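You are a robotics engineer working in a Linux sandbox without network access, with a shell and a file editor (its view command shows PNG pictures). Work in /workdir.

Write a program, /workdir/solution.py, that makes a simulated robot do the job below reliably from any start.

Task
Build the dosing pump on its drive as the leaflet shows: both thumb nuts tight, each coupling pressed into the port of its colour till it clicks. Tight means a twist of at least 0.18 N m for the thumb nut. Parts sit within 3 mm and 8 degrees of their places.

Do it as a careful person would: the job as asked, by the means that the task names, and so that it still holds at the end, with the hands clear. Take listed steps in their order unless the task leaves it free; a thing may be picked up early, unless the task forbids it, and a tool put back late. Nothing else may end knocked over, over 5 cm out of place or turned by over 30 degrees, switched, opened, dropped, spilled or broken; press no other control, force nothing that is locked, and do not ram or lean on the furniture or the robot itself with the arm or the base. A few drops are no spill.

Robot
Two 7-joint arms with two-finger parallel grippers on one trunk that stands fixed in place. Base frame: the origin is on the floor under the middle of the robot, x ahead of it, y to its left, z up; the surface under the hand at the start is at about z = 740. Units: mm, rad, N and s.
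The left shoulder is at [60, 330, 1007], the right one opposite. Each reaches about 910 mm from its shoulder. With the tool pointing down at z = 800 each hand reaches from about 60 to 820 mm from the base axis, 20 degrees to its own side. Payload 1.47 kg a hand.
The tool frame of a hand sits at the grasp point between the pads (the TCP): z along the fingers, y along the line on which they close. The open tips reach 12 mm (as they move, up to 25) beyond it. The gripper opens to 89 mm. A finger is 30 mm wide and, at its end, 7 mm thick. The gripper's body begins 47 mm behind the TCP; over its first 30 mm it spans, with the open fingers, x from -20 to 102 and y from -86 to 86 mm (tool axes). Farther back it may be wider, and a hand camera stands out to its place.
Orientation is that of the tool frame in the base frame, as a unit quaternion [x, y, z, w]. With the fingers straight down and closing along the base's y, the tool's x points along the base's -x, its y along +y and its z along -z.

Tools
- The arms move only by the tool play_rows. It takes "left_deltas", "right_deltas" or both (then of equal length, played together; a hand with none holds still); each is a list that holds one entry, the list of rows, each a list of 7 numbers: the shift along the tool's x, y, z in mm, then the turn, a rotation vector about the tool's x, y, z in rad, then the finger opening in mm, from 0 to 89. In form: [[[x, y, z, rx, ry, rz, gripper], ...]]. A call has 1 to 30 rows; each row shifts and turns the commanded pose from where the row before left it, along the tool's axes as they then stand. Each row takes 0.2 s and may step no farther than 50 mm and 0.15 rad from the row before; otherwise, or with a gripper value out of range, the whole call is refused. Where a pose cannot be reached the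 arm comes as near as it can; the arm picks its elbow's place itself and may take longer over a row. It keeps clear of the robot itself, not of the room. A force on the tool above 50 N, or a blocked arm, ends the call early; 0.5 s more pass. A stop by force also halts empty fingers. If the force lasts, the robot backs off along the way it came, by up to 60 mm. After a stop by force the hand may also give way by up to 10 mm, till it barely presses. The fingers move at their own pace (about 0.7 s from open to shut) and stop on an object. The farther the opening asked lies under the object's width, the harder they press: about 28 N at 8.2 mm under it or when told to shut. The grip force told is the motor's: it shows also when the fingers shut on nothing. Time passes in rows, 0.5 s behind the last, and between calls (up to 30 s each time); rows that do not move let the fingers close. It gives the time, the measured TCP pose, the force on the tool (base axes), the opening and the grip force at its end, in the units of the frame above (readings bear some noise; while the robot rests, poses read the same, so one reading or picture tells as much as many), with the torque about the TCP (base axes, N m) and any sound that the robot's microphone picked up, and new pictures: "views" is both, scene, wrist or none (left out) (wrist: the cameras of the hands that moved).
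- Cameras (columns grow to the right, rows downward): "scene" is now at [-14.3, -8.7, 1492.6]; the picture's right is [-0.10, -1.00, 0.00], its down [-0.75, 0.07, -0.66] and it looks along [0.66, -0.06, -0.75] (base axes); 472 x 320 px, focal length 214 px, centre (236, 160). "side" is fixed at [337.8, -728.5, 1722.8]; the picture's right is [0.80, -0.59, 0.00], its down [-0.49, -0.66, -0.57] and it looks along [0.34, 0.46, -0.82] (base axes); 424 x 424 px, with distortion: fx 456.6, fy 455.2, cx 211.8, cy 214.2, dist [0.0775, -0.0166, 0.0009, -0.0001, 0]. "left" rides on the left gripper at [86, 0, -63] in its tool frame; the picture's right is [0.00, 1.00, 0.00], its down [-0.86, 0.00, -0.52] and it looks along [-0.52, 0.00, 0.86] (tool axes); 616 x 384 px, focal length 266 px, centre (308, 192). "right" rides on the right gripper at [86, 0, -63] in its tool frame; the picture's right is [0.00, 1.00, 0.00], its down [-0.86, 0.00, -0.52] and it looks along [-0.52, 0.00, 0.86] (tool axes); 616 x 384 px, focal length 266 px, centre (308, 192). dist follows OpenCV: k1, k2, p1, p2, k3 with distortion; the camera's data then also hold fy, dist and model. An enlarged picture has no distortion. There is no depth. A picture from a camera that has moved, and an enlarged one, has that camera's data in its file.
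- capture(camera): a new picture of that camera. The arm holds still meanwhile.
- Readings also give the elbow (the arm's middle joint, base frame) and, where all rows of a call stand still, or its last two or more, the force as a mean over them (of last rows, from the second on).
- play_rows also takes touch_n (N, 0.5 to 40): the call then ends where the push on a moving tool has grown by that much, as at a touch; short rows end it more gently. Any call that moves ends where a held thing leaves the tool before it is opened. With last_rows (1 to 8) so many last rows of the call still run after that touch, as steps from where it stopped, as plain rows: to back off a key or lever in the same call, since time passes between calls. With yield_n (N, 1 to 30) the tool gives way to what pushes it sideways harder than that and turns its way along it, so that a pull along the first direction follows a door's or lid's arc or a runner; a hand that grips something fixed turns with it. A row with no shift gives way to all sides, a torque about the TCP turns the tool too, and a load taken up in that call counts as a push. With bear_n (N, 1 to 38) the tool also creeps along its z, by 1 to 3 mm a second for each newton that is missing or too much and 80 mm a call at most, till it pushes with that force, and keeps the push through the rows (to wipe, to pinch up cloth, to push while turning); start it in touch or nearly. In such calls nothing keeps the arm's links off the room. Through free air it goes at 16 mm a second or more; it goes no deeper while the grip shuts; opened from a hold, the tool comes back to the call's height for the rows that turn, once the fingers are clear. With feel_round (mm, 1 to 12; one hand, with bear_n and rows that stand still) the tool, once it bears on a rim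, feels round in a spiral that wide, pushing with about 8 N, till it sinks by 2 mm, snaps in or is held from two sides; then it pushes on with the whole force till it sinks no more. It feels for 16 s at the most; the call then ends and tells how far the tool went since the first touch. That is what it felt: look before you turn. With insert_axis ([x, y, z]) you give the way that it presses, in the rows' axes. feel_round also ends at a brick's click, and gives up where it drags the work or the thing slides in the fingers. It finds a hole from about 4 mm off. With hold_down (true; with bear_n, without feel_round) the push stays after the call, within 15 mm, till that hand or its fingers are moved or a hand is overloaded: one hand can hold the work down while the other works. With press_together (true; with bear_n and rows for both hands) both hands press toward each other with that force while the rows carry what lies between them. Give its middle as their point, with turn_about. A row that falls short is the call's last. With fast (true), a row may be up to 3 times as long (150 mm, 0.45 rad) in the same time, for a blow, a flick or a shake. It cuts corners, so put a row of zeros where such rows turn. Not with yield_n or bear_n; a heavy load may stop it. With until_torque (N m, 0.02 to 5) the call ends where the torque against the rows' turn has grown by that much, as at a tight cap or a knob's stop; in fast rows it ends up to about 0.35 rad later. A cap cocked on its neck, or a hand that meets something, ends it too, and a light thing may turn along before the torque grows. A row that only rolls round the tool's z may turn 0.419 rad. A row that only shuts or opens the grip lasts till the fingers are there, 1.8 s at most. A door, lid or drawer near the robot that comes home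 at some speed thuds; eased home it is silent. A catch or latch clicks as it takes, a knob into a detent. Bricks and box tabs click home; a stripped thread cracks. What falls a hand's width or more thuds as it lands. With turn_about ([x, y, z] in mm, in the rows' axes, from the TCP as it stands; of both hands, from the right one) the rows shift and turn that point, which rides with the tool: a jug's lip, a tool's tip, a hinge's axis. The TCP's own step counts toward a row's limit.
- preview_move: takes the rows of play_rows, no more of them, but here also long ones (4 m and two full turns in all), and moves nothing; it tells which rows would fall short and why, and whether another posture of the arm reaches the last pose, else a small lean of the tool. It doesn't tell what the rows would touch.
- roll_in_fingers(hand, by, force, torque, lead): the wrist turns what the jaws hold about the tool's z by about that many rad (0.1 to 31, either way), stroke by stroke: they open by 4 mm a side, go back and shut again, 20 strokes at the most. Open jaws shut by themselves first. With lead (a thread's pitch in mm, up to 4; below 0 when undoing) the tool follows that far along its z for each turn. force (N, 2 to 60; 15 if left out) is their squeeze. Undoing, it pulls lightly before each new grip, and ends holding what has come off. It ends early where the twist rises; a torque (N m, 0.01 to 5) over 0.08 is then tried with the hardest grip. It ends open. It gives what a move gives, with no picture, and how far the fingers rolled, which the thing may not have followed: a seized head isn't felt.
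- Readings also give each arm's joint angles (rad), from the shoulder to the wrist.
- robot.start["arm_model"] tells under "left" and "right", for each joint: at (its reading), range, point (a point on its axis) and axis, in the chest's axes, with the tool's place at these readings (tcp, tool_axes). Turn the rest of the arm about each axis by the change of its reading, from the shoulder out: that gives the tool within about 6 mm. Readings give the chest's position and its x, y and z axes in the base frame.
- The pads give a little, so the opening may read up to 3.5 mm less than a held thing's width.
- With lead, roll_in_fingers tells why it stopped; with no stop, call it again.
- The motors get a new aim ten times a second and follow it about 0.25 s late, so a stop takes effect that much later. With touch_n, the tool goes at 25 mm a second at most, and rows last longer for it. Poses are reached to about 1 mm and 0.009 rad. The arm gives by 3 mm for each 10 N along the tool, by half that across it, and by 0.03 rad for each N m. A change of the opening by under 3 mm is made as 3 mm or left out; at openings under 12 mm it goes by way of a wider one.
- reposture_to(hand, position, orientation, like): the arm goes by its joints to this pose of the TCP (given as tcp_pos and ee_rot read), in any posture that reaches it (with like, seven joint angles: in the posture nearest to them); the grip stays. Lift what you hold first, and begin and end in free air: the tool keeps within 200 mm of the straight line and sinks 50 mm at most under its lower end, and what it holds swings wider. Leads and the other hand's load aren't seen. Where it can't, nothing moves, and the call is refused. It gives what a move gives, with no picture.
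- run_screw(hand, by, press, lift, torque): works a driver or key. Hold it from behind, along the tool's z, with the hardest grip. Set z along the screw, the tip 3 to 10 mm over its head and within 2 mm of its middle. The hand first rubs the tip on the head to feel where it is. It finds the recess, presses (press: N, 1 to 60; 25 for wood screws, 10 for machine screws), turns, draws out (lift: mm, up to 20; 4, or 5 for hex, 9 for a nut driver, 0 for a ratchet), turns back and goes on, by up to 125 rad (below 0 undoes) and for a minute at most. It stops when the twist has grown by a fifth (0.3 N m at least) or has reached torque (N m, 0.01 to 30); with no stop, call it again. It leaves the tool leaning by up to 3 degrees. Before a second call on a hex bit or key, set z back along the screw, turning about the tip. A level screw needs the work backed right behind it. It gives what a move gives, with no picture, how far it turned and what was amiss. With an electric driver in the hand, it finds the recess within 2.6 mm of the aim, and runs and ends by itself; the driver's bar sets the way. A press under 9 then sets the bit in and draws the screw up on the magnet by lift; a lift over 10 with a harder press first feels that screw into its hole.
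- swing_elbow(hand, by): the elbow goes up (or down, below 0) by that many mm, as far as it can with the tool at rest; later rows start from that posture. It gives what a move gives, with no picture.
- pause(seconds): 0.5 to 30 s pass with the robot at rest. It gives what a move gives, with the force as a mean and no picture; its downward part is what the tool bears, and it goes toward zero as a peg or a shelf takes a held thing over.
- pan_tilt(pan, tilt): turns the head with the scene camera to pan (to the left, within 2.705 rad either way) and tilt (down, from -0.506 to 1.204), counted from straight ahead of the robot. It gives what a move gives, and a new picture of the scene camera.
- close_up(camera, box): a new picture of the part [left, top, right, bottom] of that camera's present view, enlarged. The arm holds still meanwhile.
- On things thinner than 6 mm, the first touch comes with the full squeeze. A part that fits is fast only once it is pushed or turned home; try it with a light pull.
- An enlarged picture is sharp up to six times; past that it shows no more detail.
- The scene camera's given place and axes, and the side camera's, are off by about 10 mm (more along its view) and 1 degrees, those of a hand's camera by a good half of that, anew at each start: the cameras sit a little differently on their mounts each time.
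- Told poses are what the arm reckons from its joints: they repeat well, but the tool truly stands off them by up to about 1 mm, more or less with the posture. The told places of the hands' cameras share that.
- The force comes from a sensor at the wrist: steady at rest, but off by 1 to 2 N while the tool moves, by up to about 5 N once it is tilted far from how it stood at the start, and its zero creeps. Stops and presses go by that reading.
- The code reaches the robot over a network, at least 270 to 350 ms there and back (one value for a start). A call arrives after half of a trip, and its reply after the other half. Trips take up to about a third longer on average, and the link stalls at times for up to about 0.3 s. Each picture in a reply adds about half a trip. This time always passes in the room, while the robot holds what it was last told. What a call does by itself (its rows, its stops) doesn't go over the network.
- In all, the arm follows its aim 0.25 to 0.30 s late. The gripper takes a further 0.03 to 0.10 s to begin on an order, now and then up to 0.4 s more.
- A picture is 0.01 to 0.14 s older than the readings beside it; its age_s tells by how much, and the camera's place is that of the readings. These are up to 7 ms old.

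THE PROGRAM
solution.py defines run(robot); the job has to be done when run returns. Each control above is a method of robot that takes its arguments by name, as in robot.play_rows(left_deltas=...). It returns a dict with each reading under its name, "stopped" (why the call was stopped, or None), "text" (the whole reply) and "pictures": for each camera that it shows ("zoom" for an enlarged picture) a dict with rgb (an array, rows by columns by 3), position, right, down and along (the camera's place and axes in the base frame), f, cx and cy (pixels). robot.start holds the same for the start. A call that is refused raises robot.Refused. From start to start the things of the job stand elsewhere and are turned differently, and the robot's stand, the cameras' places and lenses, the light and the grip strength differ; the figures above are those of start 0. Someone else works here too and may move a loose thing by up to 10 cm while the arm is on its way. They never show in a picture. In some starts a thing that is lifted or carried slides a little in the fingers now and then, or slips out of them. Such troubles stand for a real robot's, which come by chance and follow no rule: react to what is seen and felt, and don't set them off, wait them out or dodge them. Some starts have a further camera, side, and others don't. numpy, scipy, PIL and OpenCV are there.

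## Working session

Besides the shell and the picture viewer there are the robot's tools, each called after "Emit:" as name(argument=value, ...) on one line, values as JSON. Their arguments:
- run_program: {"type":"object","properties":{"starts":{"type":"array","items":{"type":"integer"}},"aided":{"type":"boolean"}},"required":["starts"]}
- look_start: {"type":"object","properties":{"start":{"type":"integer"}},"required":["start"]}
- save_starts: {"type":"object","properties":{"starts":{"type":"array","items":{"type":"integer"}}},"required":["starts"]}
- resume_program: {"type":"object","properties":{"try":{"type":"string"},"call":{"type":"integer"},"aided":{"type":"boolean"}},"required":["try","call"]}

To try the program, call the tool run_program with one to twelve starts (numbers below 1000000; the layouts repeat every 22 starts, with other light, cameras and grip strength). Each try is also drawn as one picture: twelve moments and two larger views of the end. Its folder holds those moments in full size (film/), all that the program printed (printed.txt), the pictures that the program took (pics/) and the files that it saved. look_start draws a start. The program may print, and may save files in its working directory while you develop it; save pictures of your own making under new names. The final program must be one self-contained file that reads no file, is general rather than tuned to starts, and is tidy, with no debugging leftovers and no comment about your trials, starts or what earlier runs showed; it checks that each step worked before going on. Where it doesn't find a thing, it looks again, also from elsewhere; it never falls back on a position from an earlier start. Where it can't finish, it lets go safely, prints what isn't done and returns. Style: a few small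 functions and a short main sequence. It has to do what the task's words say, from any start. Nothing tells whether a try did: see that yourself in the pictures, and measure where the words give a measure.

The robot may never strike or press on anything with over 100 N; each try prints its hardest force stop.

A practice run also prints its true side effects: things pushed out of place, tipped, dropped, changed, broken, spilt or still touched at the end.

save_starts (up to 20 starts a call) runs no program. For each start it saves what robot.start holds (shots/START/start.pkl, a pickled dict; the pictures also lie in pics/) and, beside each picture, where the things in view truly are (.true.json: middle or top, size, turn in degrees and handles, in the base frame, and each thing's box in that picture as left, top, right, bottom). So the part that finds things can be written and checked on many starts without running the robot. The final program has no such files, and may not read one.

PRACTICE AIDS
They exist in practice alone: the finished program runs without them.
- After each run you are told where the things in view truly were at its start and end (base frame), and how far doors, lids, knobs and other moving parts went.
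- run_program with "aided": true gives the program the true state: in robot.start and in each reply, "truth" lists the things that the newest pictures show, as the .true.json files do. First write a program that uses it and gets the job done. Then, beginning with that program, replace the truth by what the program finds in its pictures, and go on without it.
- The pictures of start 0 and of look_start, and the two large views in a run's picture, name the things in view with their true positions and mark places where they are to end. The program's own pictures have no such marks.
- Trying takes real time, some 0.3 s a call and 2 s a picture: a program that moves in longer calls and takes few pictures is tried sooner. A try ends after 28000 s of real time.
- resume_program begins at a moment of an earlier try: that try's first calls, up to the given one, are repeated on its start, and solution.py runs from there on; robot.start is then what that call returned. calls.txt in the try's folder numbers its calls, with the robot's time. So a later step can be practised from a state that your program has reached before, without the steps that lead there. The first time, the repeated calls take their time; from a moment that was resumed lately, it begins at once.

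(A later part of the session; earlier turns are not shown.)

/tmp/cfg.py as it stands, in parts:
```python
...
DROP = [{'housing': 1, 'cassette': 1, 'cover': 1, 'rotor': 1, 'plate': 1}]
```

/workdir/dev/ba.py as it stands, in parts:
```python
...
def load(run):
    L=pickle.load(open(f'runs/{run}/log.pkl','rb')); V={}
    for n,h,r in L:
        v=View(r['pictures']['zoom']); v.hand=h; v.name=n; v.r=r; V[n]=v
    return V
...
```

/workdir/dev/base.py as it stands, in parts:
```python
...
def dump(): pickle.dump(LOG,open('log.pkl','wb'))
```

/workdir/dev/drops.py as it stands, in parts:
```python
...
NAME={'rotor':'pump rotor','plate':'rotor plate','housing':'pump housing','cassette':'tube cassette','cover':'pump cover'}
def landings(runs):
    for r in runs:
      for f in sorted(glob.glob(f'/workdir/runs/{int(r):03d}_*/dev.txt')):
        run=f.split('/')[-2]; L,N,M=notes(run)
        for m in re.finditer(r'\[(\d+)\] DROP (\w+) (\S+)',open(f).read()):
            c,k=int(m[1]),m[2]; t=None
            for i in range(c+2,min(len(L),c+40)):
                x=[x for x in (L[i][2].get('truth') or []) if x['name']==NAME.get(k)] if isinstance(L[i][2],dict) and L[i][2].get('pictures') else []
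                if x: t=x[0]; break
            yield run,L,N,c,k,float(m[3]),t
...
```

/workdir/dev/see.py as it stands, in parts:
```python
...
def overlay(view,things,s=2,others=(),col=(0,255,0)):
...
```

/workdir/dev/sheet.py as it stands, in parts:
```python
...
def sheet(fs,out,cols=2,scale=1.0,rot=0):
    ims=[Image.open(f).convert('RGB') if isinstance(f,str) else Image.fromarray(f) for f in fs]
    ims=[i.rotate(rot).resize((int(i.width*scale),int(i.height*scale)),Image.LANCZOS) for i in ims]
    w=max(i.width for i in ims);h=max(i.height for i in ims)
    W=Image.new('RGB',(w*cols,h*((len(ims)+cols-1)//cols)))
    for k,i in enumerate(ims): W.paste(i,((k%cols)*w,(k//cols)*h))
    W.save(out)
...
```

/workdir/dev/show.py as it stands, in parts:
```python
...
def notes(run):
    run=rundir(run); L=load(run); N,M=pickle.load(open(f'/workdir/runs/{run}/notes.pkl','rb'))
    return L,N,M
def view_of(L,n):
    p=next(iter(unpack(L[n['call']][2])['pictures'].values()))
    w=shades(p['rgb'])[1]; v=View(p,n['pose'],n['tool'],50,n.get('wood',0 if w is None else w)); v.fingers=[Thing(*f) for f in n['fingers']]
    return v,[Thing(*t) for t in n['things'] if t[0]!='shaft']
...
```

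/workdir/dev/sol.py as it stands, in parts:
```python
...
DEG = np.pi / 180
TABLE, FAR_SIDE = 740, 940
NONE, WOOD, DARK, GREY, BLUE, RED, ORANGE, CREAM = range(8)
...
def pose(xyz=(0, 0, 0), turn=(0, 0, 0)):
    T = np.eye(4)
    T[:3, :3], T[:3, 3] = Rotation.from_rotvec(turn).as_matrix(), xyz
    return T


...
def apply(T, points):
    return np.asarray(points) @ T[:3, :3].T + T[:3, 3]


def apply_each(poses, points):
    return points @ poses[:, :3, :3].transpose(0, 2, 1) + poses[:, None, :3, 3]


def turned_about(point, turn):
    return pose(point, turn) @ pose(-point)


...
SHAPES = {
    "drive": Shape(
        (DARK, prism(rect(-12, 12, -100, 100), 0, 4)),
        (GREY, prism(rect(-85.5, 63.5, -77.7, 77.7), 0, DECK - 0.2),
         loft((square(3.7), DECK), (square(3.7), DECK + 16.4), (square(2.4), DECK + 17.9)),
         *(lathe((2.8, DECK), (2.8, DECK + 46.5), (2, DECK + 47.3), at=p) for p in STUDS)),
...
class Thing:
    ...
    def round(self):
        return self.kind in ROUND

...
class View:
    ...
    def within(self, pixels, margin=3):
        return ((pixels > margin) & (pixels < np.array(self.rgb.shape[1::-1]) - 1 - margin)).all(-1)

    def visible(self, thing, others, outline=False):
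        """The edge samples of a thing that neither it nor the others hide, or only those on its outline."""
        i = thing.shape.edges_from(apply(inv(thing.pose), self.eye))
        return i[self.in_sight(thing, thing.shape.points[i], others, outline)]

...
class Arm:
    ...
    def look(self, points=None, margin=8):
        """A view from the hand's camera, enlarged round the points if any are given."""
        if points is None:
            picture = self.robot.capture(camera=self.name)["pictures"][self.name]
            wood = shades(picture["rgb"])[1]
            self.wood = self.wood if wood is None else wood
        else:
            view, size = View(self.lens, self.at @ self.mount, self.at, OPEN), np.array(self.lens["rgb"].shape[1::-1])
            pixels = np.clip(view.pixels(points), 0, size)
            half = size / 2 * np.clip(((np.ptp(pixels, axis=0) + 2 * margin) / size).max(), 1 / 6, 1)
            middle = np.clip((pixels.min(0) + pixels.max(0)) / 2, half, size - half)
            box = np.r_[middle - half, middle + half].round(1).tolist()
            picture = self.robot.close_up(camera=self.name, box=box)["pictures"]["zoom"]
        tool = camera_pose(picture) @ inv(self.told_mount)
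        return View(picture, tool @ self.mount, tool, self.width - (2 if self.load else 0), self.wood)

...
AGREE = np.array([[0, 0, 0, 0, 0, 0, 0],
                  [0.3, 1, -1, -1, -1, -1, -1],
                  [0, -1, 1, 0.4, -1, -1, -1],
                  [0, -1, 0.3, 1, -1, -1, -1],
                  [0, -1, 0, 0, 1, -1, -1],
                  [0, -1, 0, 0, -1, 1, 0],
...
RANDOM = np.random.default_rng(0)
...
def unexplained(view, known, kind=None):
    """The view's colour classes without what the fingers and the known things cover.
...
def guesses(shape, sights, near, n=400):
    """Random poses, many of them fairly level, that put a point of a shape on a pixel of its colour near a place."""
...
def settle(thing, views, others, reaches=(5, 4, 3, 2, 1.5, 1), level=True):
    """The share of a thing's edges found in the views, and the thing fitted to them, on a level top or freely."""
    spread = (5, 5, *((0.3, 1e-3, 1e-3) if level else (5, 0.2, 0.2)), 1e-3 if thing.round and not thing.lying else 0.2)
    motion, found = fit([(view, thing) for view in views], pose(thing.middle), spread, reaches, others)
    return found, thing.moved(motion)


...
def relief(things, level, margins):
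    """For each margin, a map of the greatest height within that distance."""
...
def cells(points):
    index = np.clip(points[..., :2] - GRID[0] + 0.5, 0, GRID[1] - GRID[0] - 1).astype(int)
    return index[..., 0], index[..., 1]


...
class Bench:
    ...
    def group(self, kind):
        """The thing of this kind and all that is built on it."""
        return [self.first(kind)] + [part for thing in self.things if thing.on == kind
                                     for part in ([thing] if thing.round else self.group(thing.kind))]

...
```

Emit:
run_program(starts=[111,112,113,114,115], aided=true)

```text
start 111: the program ran to its end; ended at 1157 s after 401 calls; force stops 0; side effects: none; picture: runs/062_start111/film.png
truly, at the start (base frame, mm): pump rotor middle [366.0, 142.0, 753.0], turned -179.0 degrees; pump roller middle [516.0, 239.0, 748.0], turned 176.0 degrees; pump roller middle [775.0, -38.0, 748.0], turned 9.0 degrees; pump roller middle [754.0, -93.0, 748.0], turned 107.0 degrees; pump roller middle [374.0, -32.0, 748.0], turned 89.0 degrees; rotor plate middle [452.0, -139.0, 750.0], turned -17.0 degrees; pump housing middle [543.0, -314.0, 753.0], turned 3.0 degrees; tube cassette middle [419.0, -507.0, 752.0], turned 119.0 degrees; pump cover middle [714.0, -287.0, 750.0], turned -78.0 degrees; thumb nut middle [695.0, -68.0, 749.0], turned -59.0 degrees; thumb nut middle [481.0, -15.0, 749.0], turned -64.0 degrees; inlet coupling middle [641.0, 320.0, 748.0], turned -7.0 degrees; outlet coupling middle [609.0, 170.0, 748.0], turned 34.0 degrees
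truly, at the end (base frame, mm): pump rotor middle [610.0, -110.0, 808.0], turned 3.0 degrees; pump roller middle [626.0, -93.0, 807.0], turned 177.0 degrees; pump roller middle [628.0, -124.0, 807.0], turned -48.0 degrees; pump roller middle [595.0, -126.0, 807.0], turned 123.0 degrees; pump roller middle [594.0, -94.0, 807.0], turned 109.0 degrees; rotor plate middle [485.0, -133.0, 751.0], turned 141.0 degrees; pump housing middle [543.0, -314.0, 753.0], turned 3.0 degrees; tube cassette middle [419.0, -507.0, 752.0], turned 119.0 degrees; pump cover middle [714.0, -287.0, 750.0], turned -78.0 degrees; thumb nut middle [695.0, -68.0, 749.0], turned -59.0 degrees; thumb nut middle [481.0, -15.0, 749.0], turned -64.0 degrees; inlet coupling middle [641.0, 320.0, 748.0], turned -7.0 degrees; outlet coupling middle [609.0, 170.0, 748.0], turned 34.0 degrees; coupling holder middle [720.0, 170.0, 751.0], turned -90.0 degrees
rotor, try 1: dropped 65
plate, try 1: dropped 85
plate, try 2: the plate is not where it was
plate, try 3: the plate is not where it was
plate, try 4: the plate is not where it was
plate, try 5: the plate is not in the fingers
Stopped: gave up on the plate. Not done: plate, housing, cassette, cover.
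calls 402 cpu 718

start 112: the program ran to its end; ended at 1171 s after 401 calls; force stops 0; side effects: none; picture: runs/062_start112/film.png
truly, at the start (base frame, mm): pump rotor middle [576.0, 47.0, 753.0], turned 179.0 degrees; pump roller middle [564.0, 146.0, 748.0], turned 25.0 degrees; pump roller middle [479.0, -50.0, 748.0], turned 80.0 degrees; pump roller middle [652.0, 0.0, 748.0], turned -41.0 degrees; pump roller middle [566.0, 109.0, 748.0], turned 93.0 degrees; rotor plate middle [506.0, 262.0, 750.0], turned 176.0 degrees; pump housing middle [530.0, -366.0, 753.0], turned -23.0 degrees; tube cassette middle [512.0, -544.0, 752.0], turned -80.0 degrees; pump cover middle [818.0, -450.0, 750.0], turned -179.0 degrees; thumb nut middle [437.0, 72.0, 749.0], turned -135.0 degrees; thumb nut middle [703.0, -58.0, 749.0], turned -95.0 degrees; inlet coupling middle [716.0, -234.0, 748.0], turned -26.0 degrees; outlet coupling middle [764.0, 178.0, 748.0], turned 116.0 degrees; leaflet middle [884.0, -133.0, 873.0], turned -87.0 degrees
truly, at the end (base frame, mm): pump rotor middle [610.0, -160.0, 808.0], turned -179.0 degrees; pump roller middle [627.0, -176.0, 807.0], turned -64.0 degrees; pump roller middle [626.0, -144.0, 807.0], turned 79.0 degrees; pump roller middle [594.0, -144.0, 807.0], turned -105.0 degrees; pump roller middle [595.0, -176.0, 807.0], turned 38.0 degrees; rotor plate middle [460.0, -141.0, 750.0], turned -60.0 degrees; pump housing middle [530.0, -366.0, 753.0], turned -23.0 degrees; tube cassette middle [512.0, -544.0, 752.0], turned -80.0 degrees; pump cover middle [818.0, -450.0, 750.0], turned -179.0 degrees; thumb nut middle [437.0, 72.0, 749.0], turned -135.0 degrees; thumb nut middle [703.0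, -58.0, 749.0], turned -95.0 degrees; inlet coupling middle [716.0, -234.0, 748.0], turned -26.0 degrees; outlet coupling middle [764.0, 178.0, 748.0], turned 116.0 degrees
rotor, try 1: dropped 4
plate, try 1: dropped 102
plate, try 2: the plate is not in the fingers
plate, try 3: the plate is not in the fingers
plate, try 4: the plate is not in the fingers
plate, try 5: the plate is not in the fingers
Stopped: gave up on the plate. Not done: plate, housing, cassette, cover.
calls 402 cpu 624

start 113: the program ran to its end; ended at 1082 s after 382 calls; force stops 0; side effects: none; picture: runs/062_start113/film.png
truly, at the start (base frame, mm): pump rotor middle [434.0, -37.0, 753.0], turned -92.0 degrees; pump roller middle [512.0, -49.0, 748.0], turned -16.0 degrees; pump roller middle [751.0, 125.0, 748.0], turned 81.0 degrees; pump roller middle [695.0, 372.0, 748.0], turned 152.0 degrees; pump roller middle [783.0, 178.0, 748.0], turned 10.0 degrees; rotor plate middle [576.0, 432.0, 750.0], turned 6.0 degrees; pump housing middle [680.0, -223.0, 753.0], turned 170.0 degrees; tube cassette middle [851.0, -302.0, 752.0], turned 167.0 degrees; pump cover middle [607.0, -435.0, 750.0], turned 36.0 degrees; thumb nut middle [699.0, 307.0, 749.0], turned 111.0 degrees; thumb nut middle [584.0, 180.0, 749.0], turned 13.0 degrees; inlet coupling middle [686.0, 89.0, 748.0], turned 56.0 degrees; outlet coupling middle [818.0, 352.0, 748.0], turned 11.0 degrees
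truly, at the end (base frame, mm): pump rotor middle [660.0, -9.0, 808.0], turned -89.0 degrees; pump roller middle [676.0, 7.0, 807.0], turned 66.0 degrees; pump roller middle [644.0, -26.0, 807.0], turned -15.0 degrees; pump roller middle [643.0, 6.0, 807.0], turned 122.0 degrees; pump roller middle [676.0, -25.0, 807.0], turned -20.0 degrees; rotor plate middle [506.0, 52.0, 750.0], turned 142.0 degrees; pump housing middle [680.0, -223.0, 753.0], turned 170.0 degrees; tube cassette middle [851.0, -302.0, 752.0], turned 167.0 degrees; pump cover middle [607.0, -435.0, 750.0], turned 36.0 degrees; thumb nut middle [699.0, 307.0, 749.0], turned 111.0 degrees; thumb nut middle [584.0, 180.0, 749.0], turned 13.0 degrees; inlet coupling middle [686.0, 89.0, 748.0], turned 56.0 degrees; outlet coupling middle [818.0, 352.0, 748.0], turned 11.0 degrees; coupling holder middle [770.0, 270.0, 751.0], turned -90.0 degrees
rotor, try 1: dropped 94
roller, try 1: the roller is not in the fingers
plate, try 1: dropped 101
plate, try 2: the plate is not where it was
plate, try 3: the plate is not where it was
plate, try 4: the plate slipped out of the fingers
plate, try 5: the plate slipped out of the fingers
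Stopped: gave up on the plate. Not done: plate, housing, cassette, cover.
calls 383 cpu 566

start 114: the program ran to its end; ended at 1131 s after 391 calls; force stops 0; side effects: none; picture: runs/062_start114/film.png
truly, at the start (base frame, mm): pump rotor middle [477.0, -14.0, 753.0], turned 27.0 degrees; pump roller middle [819.0, 377.0, 748.0], turned 33.0 degrees; pump roller middle [496.0, 160.0, 748.0], turned -128.0 degrees; pump roller middle [748.0, 352.0, 748.0], turned -127.0 degrees; pump roller middle [773.0, 89.0, 748.0], turned -51.0 degrees; rotor plate middle [805.0, -8.0, 750.0], turned 112.0 degrees; pump housing middle [600.0, -150.0, 753.0], turned -14.0 degrees; tube cassette middle [613.0, -411.0, 752.0], turned -134.0 degrees; pump cover middle [756.0, -214.0, 750.0], turned -85.0 degrees; thumb nut middle [698.0, 327.0, 749.0], turned -168.0 degrees; thumb nut middle [676.0, 242.0, 749.0], turned 10.0 degrees; inlet coupling middle [763.0, 131.0, 748.0], turned -106.0 degrees; outlet coupling middle [626.0, 348.0, 748.0], turned -65.0 degrees
truly, at the end (base frame, mm): pump rotor middle [660.0, -10.0, 808.0], turned 1.0 degrees; pump roller middle [677.0, -26.0, 807.0], turned -10.0 degrees; pump roller middle [675.0, 7.0, 807.0], turned -139.0 degrees; pump roller middle [644.0, 6.0, 807.0], turned -140.0 degrees; pump roller middle [644.0, -27.0, 807.0], turned -157.0 degrees; rotor plate middle [714.0, 2.0, 806.0], turned 134.0 degrees; pump housing middle [600.0, -150.0, 753.0], turned -14.0 degrees; tube cassette middle [613.0, -411.0, 752.0], turned -134.0 degrees; pump cover middle [756.0, -214.0, 750.0], turned -85.0 degrees; thumb nut middle [698.0, 327.0, 749.0], turned -168.0 degrees; thumb nut middle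 [676.0, 242.0, 749.0], turned 10.0 degrees; inlet coupling middle [763.0, 131.0, 748.0], turned -106.0 degrees; outlet coupling middle [626.0, 348.0, 748.0], turned -65.0 degrees; coupling holder middle [770.0, 270.0, 751.0], turned -90.0 degrees
rotor, try 1: dropped 86
plate, try 1: dropped 34
plate, try 2: no hand gets at the plate
plate, try 3: the plate is not where it was
plate, try 4: the plate is not where it was
plate, try 5: the plate is not where it was
Stopped: gave up on the plate. Not done: plate, housing, cassette, cover.
calls 392 cpu 644

start 115: the program ran to its end; ended at 964 s after 324 calls; force stops 0; side effects: none; picture: runs/062_start115/film.png
truly, at the start (base frame, mm): pump rotor middle [464.0, 85.0, 753.0], turned 56.0 degrees; pump roller middle [638.0, 153.0, 748.0], turned -104.0 degrees; pump roller middle [577.0, 234.0, 748.0], turned 73.0 degrees; pump roller middle [760.0, 265.0, 748.0], turned 154.0 degrees; pump roller middle [595.0, 152.0, 748.0], turned 158.0 degrees; rotor plate middle [715.0, -128.0, 750.0], turned -146.0 degrees; pump housing middle [533.0, -319.0, 753.0], turned 51.0 degrees; tube cassette middle [742.0, -501.0, 752.0], turned -68.0 degrees; pump cover middle [718.0, -271.0, 750.0], turned -92.0 degrees; thumb nut middle [649.0, 229.0, 749.0], turned 76.0 degrees; thumb nut middle [555.0, 134.0, 749.0], turned 93.0 degrees; inlet coupling middle [731.0, -54.0, 748.0], turned 92.0 degrees; outlet coupling middle [780.0, 135.0, 748.0], turned -59.0 degrees
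truly, at the end (base frame, mm): pump rotor middle [610.0, -110.0, 808.0], turned 92.0 degrees; pump roller middle [593.0, -94.0, 807.0], turned -117.0 degrees; pump roller middle [626.0, -125.0, 807.0], turned -17.0 degrees; pump roller middle [595.0, -126.0, 807.0], turned 36.0 degrees; pump roller middle [625.0, -92.0, 807.0], turned 173.0 degrees; rotor plate middle [657.0, -114.0, 814.0], turned -179.0 degrees; pump housing middle [533.0, -319.0, 753.0], turned 51.0 degrees; tube cassette middle [742.0, -501.0, 752.0], turned -68.0 degrees; pump cover middle [718.0, -271.0, 750.0], turned -92.0 degrees; thumb nut middle [649.0, 229.0, 749.0], turned 76.0 degrees; thumb nut middle [555.0, 134.0, 749.0], turned 93.0 degrees; inlet coupling middle [731.0, -54.0, 748.0], turned 92.0 degrees; outlet coupling middle [780.0, 135.0, 748.0], turned -59.0 degrees; coupling holder middle [720.0, 170.0, 751.0], turned -90.0 degrees
rotor, try 1: dropped 6
plate, try 1: dropped 13
plate, try 2: the plate is not in the fingers
plate, try 3: no hand gets at the plate
plate, try 4: the plate is not where it was
plate, try 5: the plate is not where it was
Stopped: gave up on the plate. Not done: plate, housing, cassette, cover.
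calls 325 cpu 516
```

```bash
cd /workdir && cat > dev/story.py <<'E'
"""story.py RUN kind: estimates against truth after a drop"""
from drops import *
k=sys.argv[2]; ims=[]
for f in sorted(glob.glob(f'/workdir/runs/{sys.argv[1]}*/dev.txt')):
    run=f.split('/')[-2]; L,N,M=notes(run); ev=[]; last=None
    for n in N:
        if n['tag'] in('study','hover') and L[n['call']][0]=='close_up':
            th=[Thing(*t) for t in n['things'] if t[0]==k and not t[2]]
            if not th or n['tag']=='hover' and n['things'][0][0]!=k or n['tag']=='study' and n['things'][-1][0]!=k: continue
            th=th[0]; t=None
            for i in range(n['call'],max(0,n['call']-25),-1):
                x=[x for x in (L[i][2].get('truth') or []) if x['name']==NAME[k]] if isinstance(L[i][2],dict) and L[i][2].get('pictures') else []
                if x: t=x[0]; break
            s='%s t%d/%d d%.0f'%(n['tag'][0].upper(),np.arccos(min(1,th.pose[2,2]))/DEG,t['tilt'],norm(th.middle-t['centre'])) if t else '?'
            if s!=last or n['call']-ev[-1][0]>8:
                ev.append((n['call'],s))
            last=s
    for m in re.finditer(r'\[(\d+)\] (TROUBLE .*%s.*|DROP %s|nudge %s|%s \[.*cost.*)'%(k,k,k,k),open(f).read()):
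        ev.append((int(m[1]),re.sub(r'%s \[.*cost (\d+).*lean (\d+)\S*'%k,r'c\1 l\2',m[2]).replace('TROUBLE the %s '%k,'!')))
    print(run[-3:],' | '.join('%d %s'%e for e in sorted(ev)))
E
export OMP_NUM_THREADS=1; python3 dev/story.py 062 plate; python3 - <<'E'
import sys; sys.path.insert(0,'/workdir/dev')
from show import *
ims=[]
for s in range(111,116):
    L,N,M=notes(f'62_{s}')
    for n in [n for n in N if n['tag']=='study' and n['things'][-1][0]=='plate'][:3]+[n for n in N if n['tag']=='trouble'][-3:-2]:
        v,T=view_of(L,n); ims.append(overlay(v,T[-1:] if n['tag']=='study' else [],1)[:,88:528])
sheet(ims,'/tmp/s.png',8,0.55)
E
```

```text
111 221 c1 l10 direct | 223 H t0/0 d1 | 229 DROP plate | 259 S t110/134 d8 | 265 c24 l15 relay | 267 H t108/134 d10 | 268 !is not where it was | 297 S t110/134 d9 | 303 c19 l15 relay | 306 H t109/134 d7 | 307 !is not where it was | 340 S t110/134 d8 | 346 c18 l3 relay | 348 H t115/134 d2 | 349 !is not where it was | 378 S t111/134 d7 | 384 c24 l38 relay | 387 H t121/134 d4 | 388 c24 l28 relay | 391 H t132/134 d2 | 394 !is not in the fingers
112 164 c1 l15 direct | 167 H t0/0 d2 | 173 DROP plate | 202 S t116/134 d5 | 208 c14 l8 relay | 211 H t113/134 d6 | 249 S t179/180 d1 | 255 c21 l0 relay | 258 H t175/180 d1 | 261 !is not in the fingers | 294 S t179/180 d2 | 300 c21 l25 relay | 303 H t179/180 d3 | 306 !is not in the fingers | 339 S t175/180 d1 | 345 c21 l4 relay | 348 H t177/180 d2 | 351 !is not in the fingers | 384 S t175/180 d1 | 390 c21 l11 relay | 392 H t176/180 d2 | 395 !is not in the fingers
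113 195 c1 l10 direct | 197 H t0/0 d2 | 203 DROP plate | 230 S t118/134 d6 | 236 c14 l6 relay | 239 H t115/134 d3 | 240 !is not where it was | 270 S t0/134 d10 | 276 c1 l0 direct | 279 H t0/134 d12 | 280 !is not where it was | 310 S t117/134 d12 | 316 c14 l8 relay | 319 H t114/134 d12 | 332 !slipped out of the fingers | 362 S t0/134 d11 | 368 c1 l0 direct | 371 H t0/134 d11 | 375 !slipped out of the fingers
114 223 c4 l24 direct | 229 H t0/0 d1 | 235 DROP plate | 267 S t61/7 d20 | 272 TROUBLE no hand gets at the plate | 300 S t0/7 d3 | 305 c1 l14 direct | 308 H t3/7 d1 | 309 !is not where it was | 336 S t0/7 d2 | 342 c1 l14 direct | 345 H t3/7 d2 | 346 !is not where it was | 377 S t0/7 d2 | 382 c1 l14 direct | 385 H t2/7 d1 | 386 !is not where it was
115 160 c1 l0 direct | 165 H t0/0 d1 | 171 DROP plate | 201 S t112/28 d13 | 207 c21 l9 relay | 209 H t121/28 d16 | 212 !is not in the fingers | 241 S t98/28 d17 | 247 TROUBLE no hand gets at the plate | 272 S t110/28 d4 | 278 c21 l12 relay | 280 H t118/28 d10 | 281 !is not where it was | 310 S t112/28 d15 | 316 c22 l17 relay | 318 H t116/28 d16 | 319 !is not where it was
```

View /tmp/s.png

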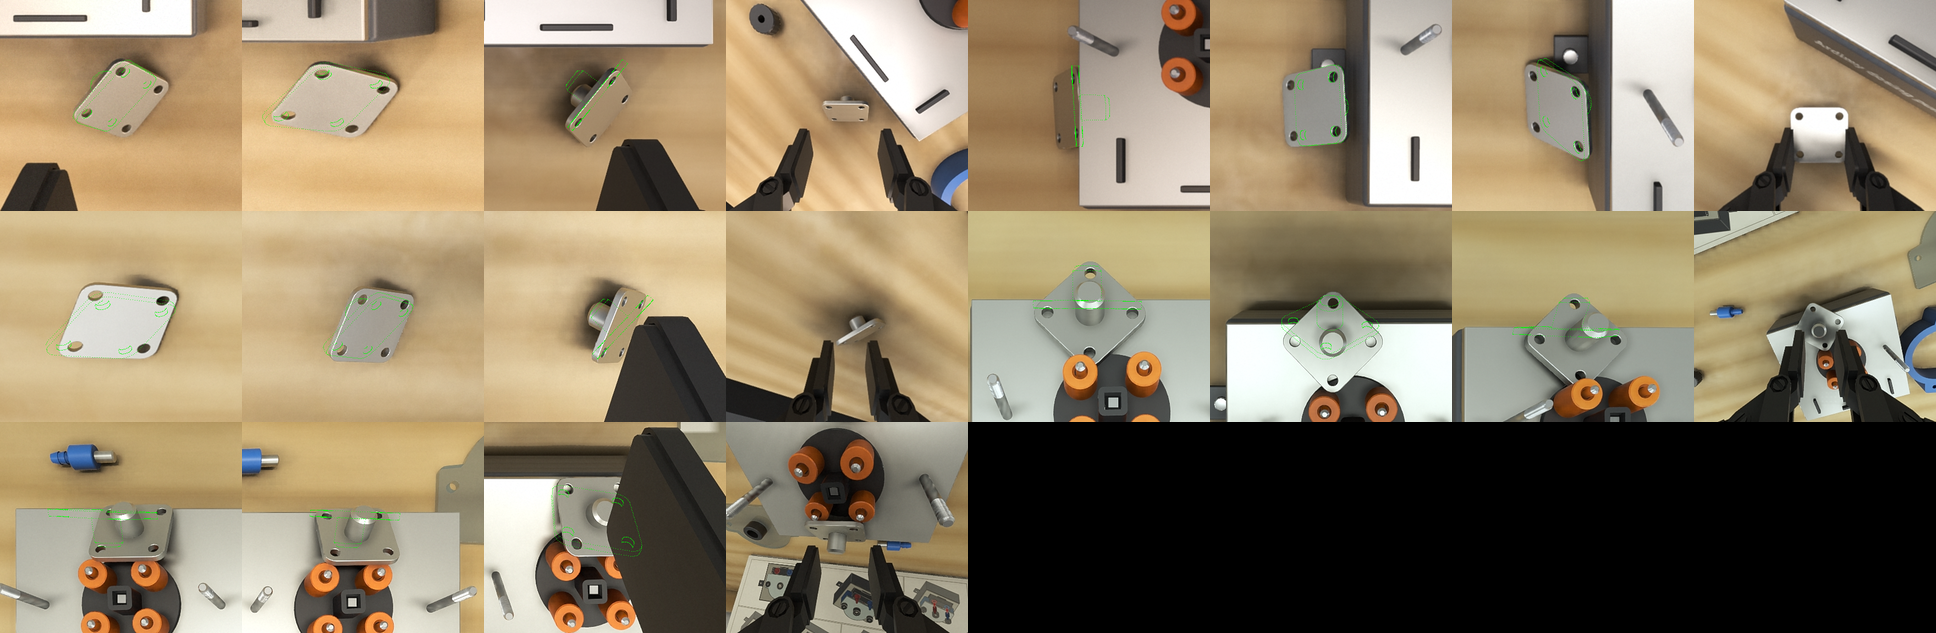

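```bash
cd /workdir/dev && cat > mk_cases2.py <<'E'
from drops import *
out=[dict(C,tag='survey',near=C['known'][0].middle) for j,C in enumerate(pickle.load(open('/tmp/cases.pkl','rb'))) if j in (0,1,2,7,15,16,20,26)]
for f in sorted(sum((glob.glob(f'/workdir/runs/{r}*/dev.txt') for r in sys.argv[1:]),[])):
    run=f.split('/')[-2]; L,N,M=notes(run); seen={}; i=0
    while i<len(N):
        n=N[i]
        if n['tag']!='study': i+=1; continue
        k=n['things'][-1][0]; S=N[i-8:i]; Z=N[i:i+3]; i+=3
        x=[x for m in Z+S for x in (L[m['call']][2].get('truth') or []) if x['name']==NAME[k]]
        if not x: continue
        t=x[0]; key=(k,t['tilt'],int(t['centre'][0])//8); seen[key]=seen.get(key,0)+1
        if seen[key]>1: continue
        known=[Thing(*a) for a in n['things'][:-1]]
        for tag,V,near in (('survey',S,known[0].middle),('study',Z,Thing(*S[0]['things'][-1]).middle)):
            if tag=='study' and norm(near-t['centre'])>45: continue
            out.append(dict(name=f'{run[-3:]}_{n["call"]}',tag=tag,kind=k,truth=t,views=[view_of(L,m)[0] for m in V],known=known,near=near))
pickle.dump(out,open('/tmp/cases2.pkl','wb')); print([(j,C['kind'][:3],C['tag'][1],C['truth']['tilt']) for j,C in enumerate(out)])
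E
export OMP_NUM_THREADS=1; python3 mk_cases2.py 061 062; python3 - <<'E'
import sys; sys.path.insert(0,'/workdir/dev')
from show import *
C=pickle.load(open('/tmp/cases2.pkl','rb')); ims=[]
P=[c for c in C if c['kind']=='plate' and c['tag']=='study']
for v in [P[0]['views'][0],P[-2]['views'][0],P[-1]['views'][1],C[6]['views'][3],C[1]['views'][7],C[2]['views'][7]]:
    im=cv2.GaussianBlur(np.uint8(np.sqrt(v.rgb+np.float32(8))*15),(0,0),1)
    e=cv2.Canny(im,12,30,L2gradient=True); o=v.rgb.copy(); o[e>0]=(255,0,0); ims.append(o)
sheet(ims,'/tmp/s.png',3,1)
E
```

```text
[(0, 'cas', 'u', 69), (1, 'cas', 'u', 180), (2, 'cov', 'u', 0), (3, 'hou', 'u', 16), (4, 'pla', 'u', 134), (5, 'hou', 'u', 36), (6, 'pla', 'u', 9), (7, 'cov', 'u', 24), (8, 'cas', 'u', 180), (9, 'cas', 't', 180), (10, 'cas', 'u', 0), (11, 'cas', 't', 0), (12, 'rot', 'u', 0), (13, 'rot', 't', 0), (14, 'pla', 'u', 134), (15, 'pla', 't', 134), (16, 'rot', 'u', 0), (17, 'rot', 't', 0), (18, 'pla', 'u', 134), (19, 'pla', 't', 134), (20, 'pla', 'u', 180), (21, 'pla', 't', 180), (22, 'rot', 'u', 0), (23, 'rot', 't', 0), (24, 'pla', 'u', 134), (25, 'pla', 't', 134), (26, 'pla', 'u', 134), (27, 'pla', 't', 134), (28, 'rot', 'u', 180), (29, 'rot', 't', 180), (30, 'rot', 'u', 0), (31, 'rot', 't', 0), (32, 'pla', 'u', 7), (33, 'pla', 't', 7), (34, 'rot', 'u', 0), (35, 'rot', 't', 0), (36, 'pla', 'u', 28), (37, 'pla', 't', 28)]
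```

View /tmp/s.png

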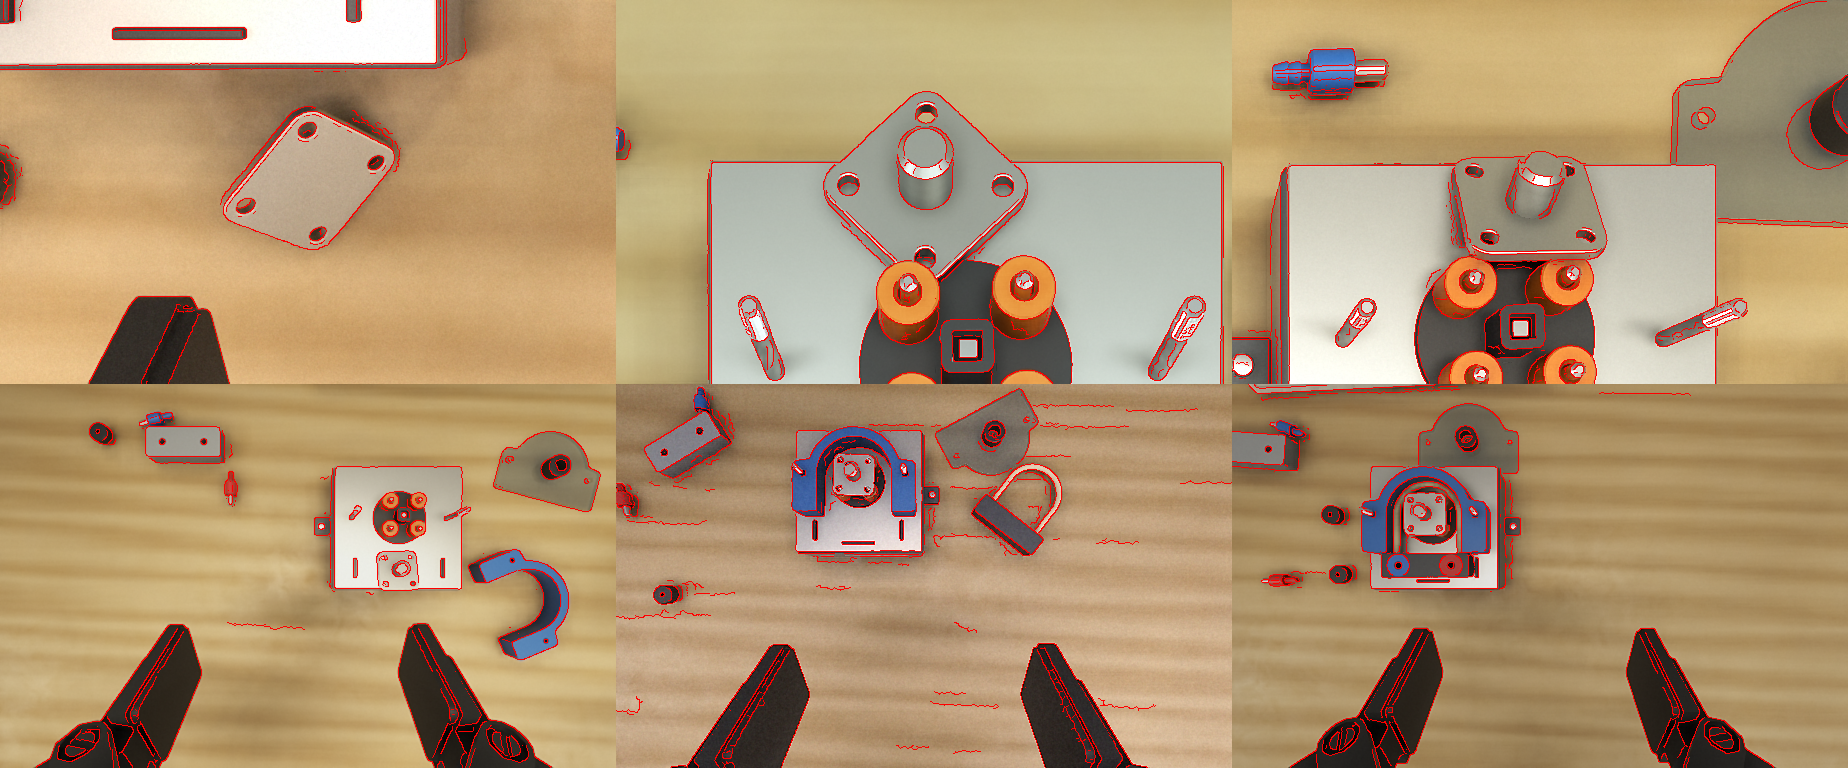

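```bash
cd /workdir/dev && cat > tumble.py <<'E'
from sol import *
import sol,os
P=dict(EW=2,REM=2,OFF=0.25,NONE=0.5,SL=0.5,CW=1,ALL=0.0,N=400,K=300,LO=0.7,CAP=1,MIN=1.0); P.update(eval('dict(%s)'%os.environ.get('P','')))

def edge_distances(view, known):
    """For eight directions, how many mm each pixel is from an edge across it that no known thing accounts for."""
    image, scale = np.uint8(cv2.GaussianBlur(np.sqrt(view.rgb + 8.0) * 15, (0, 0), 1)), view.f / (view.eye[2] - TABLE)
    free = np.ones(image.shape[:2], np.uint8)
    for thing in known:
        pixels = view.pixels(apply(thing.pose, thing.shape.points[view.visible(thing, known)]))
        free[tuple(pixels.round().astype(int).T[::-1])] = 0
    edges = (cv2.Canny(image, 12, 30, L2gradient=True) > 0) & (cv2.distanceTransform(free, cv2.DIST_L2, 3) >= P['REM'] * scale)
    slope = cv2.Sobel(image, cv2.CV_32F, 1, 0) + 1j * cv2.Sobel(image, cv2.CV_32F, 0, 1)
    along = -(slope ** 2).sum(2)
    masks = [edges & (abs(np.angle(along * np.exp(-2j * np.pi * n / 8))) < 40 * DEG) for n in range(8)]
    return np.array([cv2.distanceTransform(np.uint8(~mask), cv2.DIST_L2, 3).clip(0, 999) for mask in masks]) / scale

def likeness(shape, poses, sights, ground, slack):
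    groups = [np.flatnonzero(shape.colours == colour) for colour in np.unique(shape.colours)]
    skin = np.concatenate([group[::int((len(group) * len(shape.skin)) ** 0.5 / 120) + 1] for group in groups])
    edges = np.cumsum(shape.lengths * shape.crease)
    edges = np.searchsorted(edges, np.linspace(1, edges[-1] - 1, 150))
    body, score = apply_each(poses, shape.skin[skin]), 0
    A=AGREE.copy(); A[:,NONE]=P['NONE']; A=np.minimum(A,P['CAP'])
    for view, colours, distances in sights:
        def index(pixels):
            return tuple(np.clip(pixels + 0.5, 0, np.add(colours.shape[::-1], -1)).astype(int).transpose(2, 0, 1)[::-1])
        eyes = apply_each(inv(poses), view.eye[None])[:, 0]
        pixels = view.pixels(body)
        agreement = A[shape.colours[skin], colours[index(pixels)]] * view.within(pixels)
        score += P['CW']*np.average(agreement, axis=1, weights=(eyes @ shape.outward[skin].T > 0) + 1e-3)
        a, b = (eyes @ n[edges].T > (n * shape.points)[edges].sum(1) for n in shape.normals)
        pixels, ahead = (view.pixels(apply_each(poses, (shape.points + k * shape.tangents)[edges])) for k in (0, 0.1))
        way = np.round(np.angle((ahead - pixels) @ (1, 1j)) * 8 / np.pi).astype(int) % 8
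        hits = view.within(pixels) / (1 + (distances[(way, *index(pixels))] / (P['MIN']+2*slack*P['SL'])) ** 2)
        score += 2*P['EW']*((hits - P['OFF']) * ((a != b)+P['ALL']*(a&b))).mean(1)
    gaps = body[..., 2] - ground[cells(body)]
    return score / len(sights) - 2 * (gaps < -2).mean(1) - np.maximum(gaps.min(1) - 3, 0) / 100

def tumbled(kind, sights, ground, near):
    shape = SHAPES[kind]
    poses, radius = np.array(list(guesses(shape, [s[:2] for s in sights], near, P['N'])))[:, None], norm(shape.box[0] - shape.middle)
    for count, step in zip(np.geomspace(P['K'], 4, 28).astype(int), np.geomspace(radius/5, P['LO'], 28)):
        scores = likeness(shape, poses.reshape(-1, 4, 4), sights, ground, step / 2).reshape(poses.shape[:2])
        kept = np.argsort(-scores.max(1))[:count]
        steps = RANDOM.normal(0, step, (min(2400 // count, 60), 6))
        steps *= RANDOM.random(steps.shape) < np.linspace(0, 1, len(steps))[:, None] ** 0.5
        poses = poses[kept, scores.argmax(1)[kept], None] @ np.array(
            [pose(step[:3]) @ turned_about(shape.middle, 2 * step[3:] / radius) for step in steps])
    flipped = kind == "housing" and poses[0, 0, 2, 2] < 0
    return scores.max(),Thing(kind, poses[0, 0] @ turned_about(shape.middle, (np.pi * flipped, 0, 0)))
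E
cat > t_tumble.py <<'E'
import sys,time; from show import *; from tumble import *
from multiprocessing import Pool
cases=pickle.load(open('/tmp/cases2.pkl','rb'))
sel=[j for j,C in enumerate(cases) if any(a in (str(j),C['kind'],'all',C['kind']+C['tag']) for a in sys.argv[1].split(','))]
def one(j):
    C=cases[j]; k=C['kind']; known=C['known']; t=C['truth']; near=C['near']
    t0=time.time(); views=sorted(C['views'],key=lambda v:norm(v.eye-near+(60,0,0)))[:4]
    sights=[(v,unexplained(v,known,k),edge_distances(v,known)) for v in views]; ground,=relief(known,TABLE,[0]); R=[]
    for _ in range(3):
        s,th=tumbled(k,sights,ground,near)
        f,th=settle(th,views,known,(2,1.5,1,1),level=False)
        d,tl=norm(th.middle-t['centre']),np.arccos(th.pose[2,2])/DEG
        R.append((s,f,d,tl,d<7 and abs(tl-t['tilt'])<8))
    R.sort(reverse=True)
    return f"{j} {k[:3]} {C['tag'][:3]} {t['tilt']} %.0fs "%(time.time()-t0)+' | '.join(('%.2f %.2f'%r[:2]+('' if r[4] else ' d%.0f t%.0f'%r[2:4])) for r in R),sum(r[4] for r in R),R[0][4]
with Pool(2) as p: out=p.map(one,sel,1)
for o in out:
    if len(sys.argv)>2 and (o[1]<3 or sys.argv[2]=='v'): print(o[0])
print(os.environ.get('P'),'good',sum(o[1] for o in out),'of',3*len(out),'best good',sum(o[2] for o in out),'of',len(out))
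E
OMP_NUM_THREADS=1 python3 t_tumble.py plate v
```

```text
4 pla sur 134 20s 0.41 0.24 d15 t59 | 0.39 0.27 d7 t122 | 0.33 0.16 d154 t107
6 pla sur 9 20s 0.69 0.49 | 0.66 0.44 | 0.65 0.49
14 pla sur 134 20s 0.44 0.16 d186 t112 | 0.41 0.15 d177 t112 | 0.39 0.17 d193 t68
15 pla stu 134 15s 1.18 0.32 | 1.18 0.32 | 1.17 0.33
18 pla sur 134 20s 0.64 0.32 | 0.63 0.23 d16 t47 | 0.61 0.23 d16 t47
19 pla stu 134 16s 1.04 0.37 | 1.04 0.33 | 1.03 0.44
20 pla sur 180 20s 0.64 0.62 | 0.64 0.62 | 0.63 0.62
21 pla stu 180 15s 1.85 0.61 | 1.84 0.61 | 1.84 0.61
24 pla sur 134 20s 0.76 0.45 | 0.75 0.46 | 0.75 0.34 d16 t46
25 pla stu 134 15s 1.35 0.47 | 1.35 0.47 | 1.33 0.50
26 pla sur 134 21s 0.38 0.29 d17 t103 | 0.37 0.15 d216 t134 | 0.34 0.25 d13 t81
27 pla stu 134 16s 0.87 0.56 | 0.85 0.57 | 0.84 0.55
32 pla sur 7 21s 0.87 0.38 | 0.87 0.32 | 0.86 0.31 d3 t16
33 pla stu 7 16s 1.58 0.68 | 1.56 0.69 | 1.54 0.69
36 pla sur 28 22s 0.67 0.31 | 0.67 0.30 | 0.66 0.30
37 pla stu 28 16s 1.07 0.36 | 1.06 0.31 | 1.05 0.38
None good 35 of 48 best good 13 of 16
```

```bash
cd /workdir/dev && sed -i "s/R.append((s,f,d,tl,d<7 and abs(tl-t\['tilt'\])<8))/R.append((s,f,d,tl,d<25 if C['tag']=='survey' else d<7 and abs(tl-t['tilt'])<8))/" t_tumble.py; export OMP_NUM_THREADS=1; P="NONE=0" python3 t_tumble.py plate b;  P="NONE=0.25" python3 t_tumble.py plate b
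```

```text
19 pla stu 134 14s 1.01 0.35 | 1.01 0.34 | 1.00 0.25 d16 t46
NONE=0 good 47 of 48 best good 16 of 16
19 pla stu 134 16s 1.03 0.35 | 1.02 0.36 | 1.00 0.25 d16 t46
NONE=0.25 good 47 of 48 best good 16 of 16
```

```bash
cd /workdir/dev; export OMP_NUM_THREADS=1; P="NONE=0" python3 t_tumble.py rotor,cassette,cover,housing b
```

```text
12 rot sur 0 19s 0.16 0.18 d26 t145 | 0.14 0.19 | 0.11 0.18
NONE=0 good 65 of 66 best good 21 of 22
```

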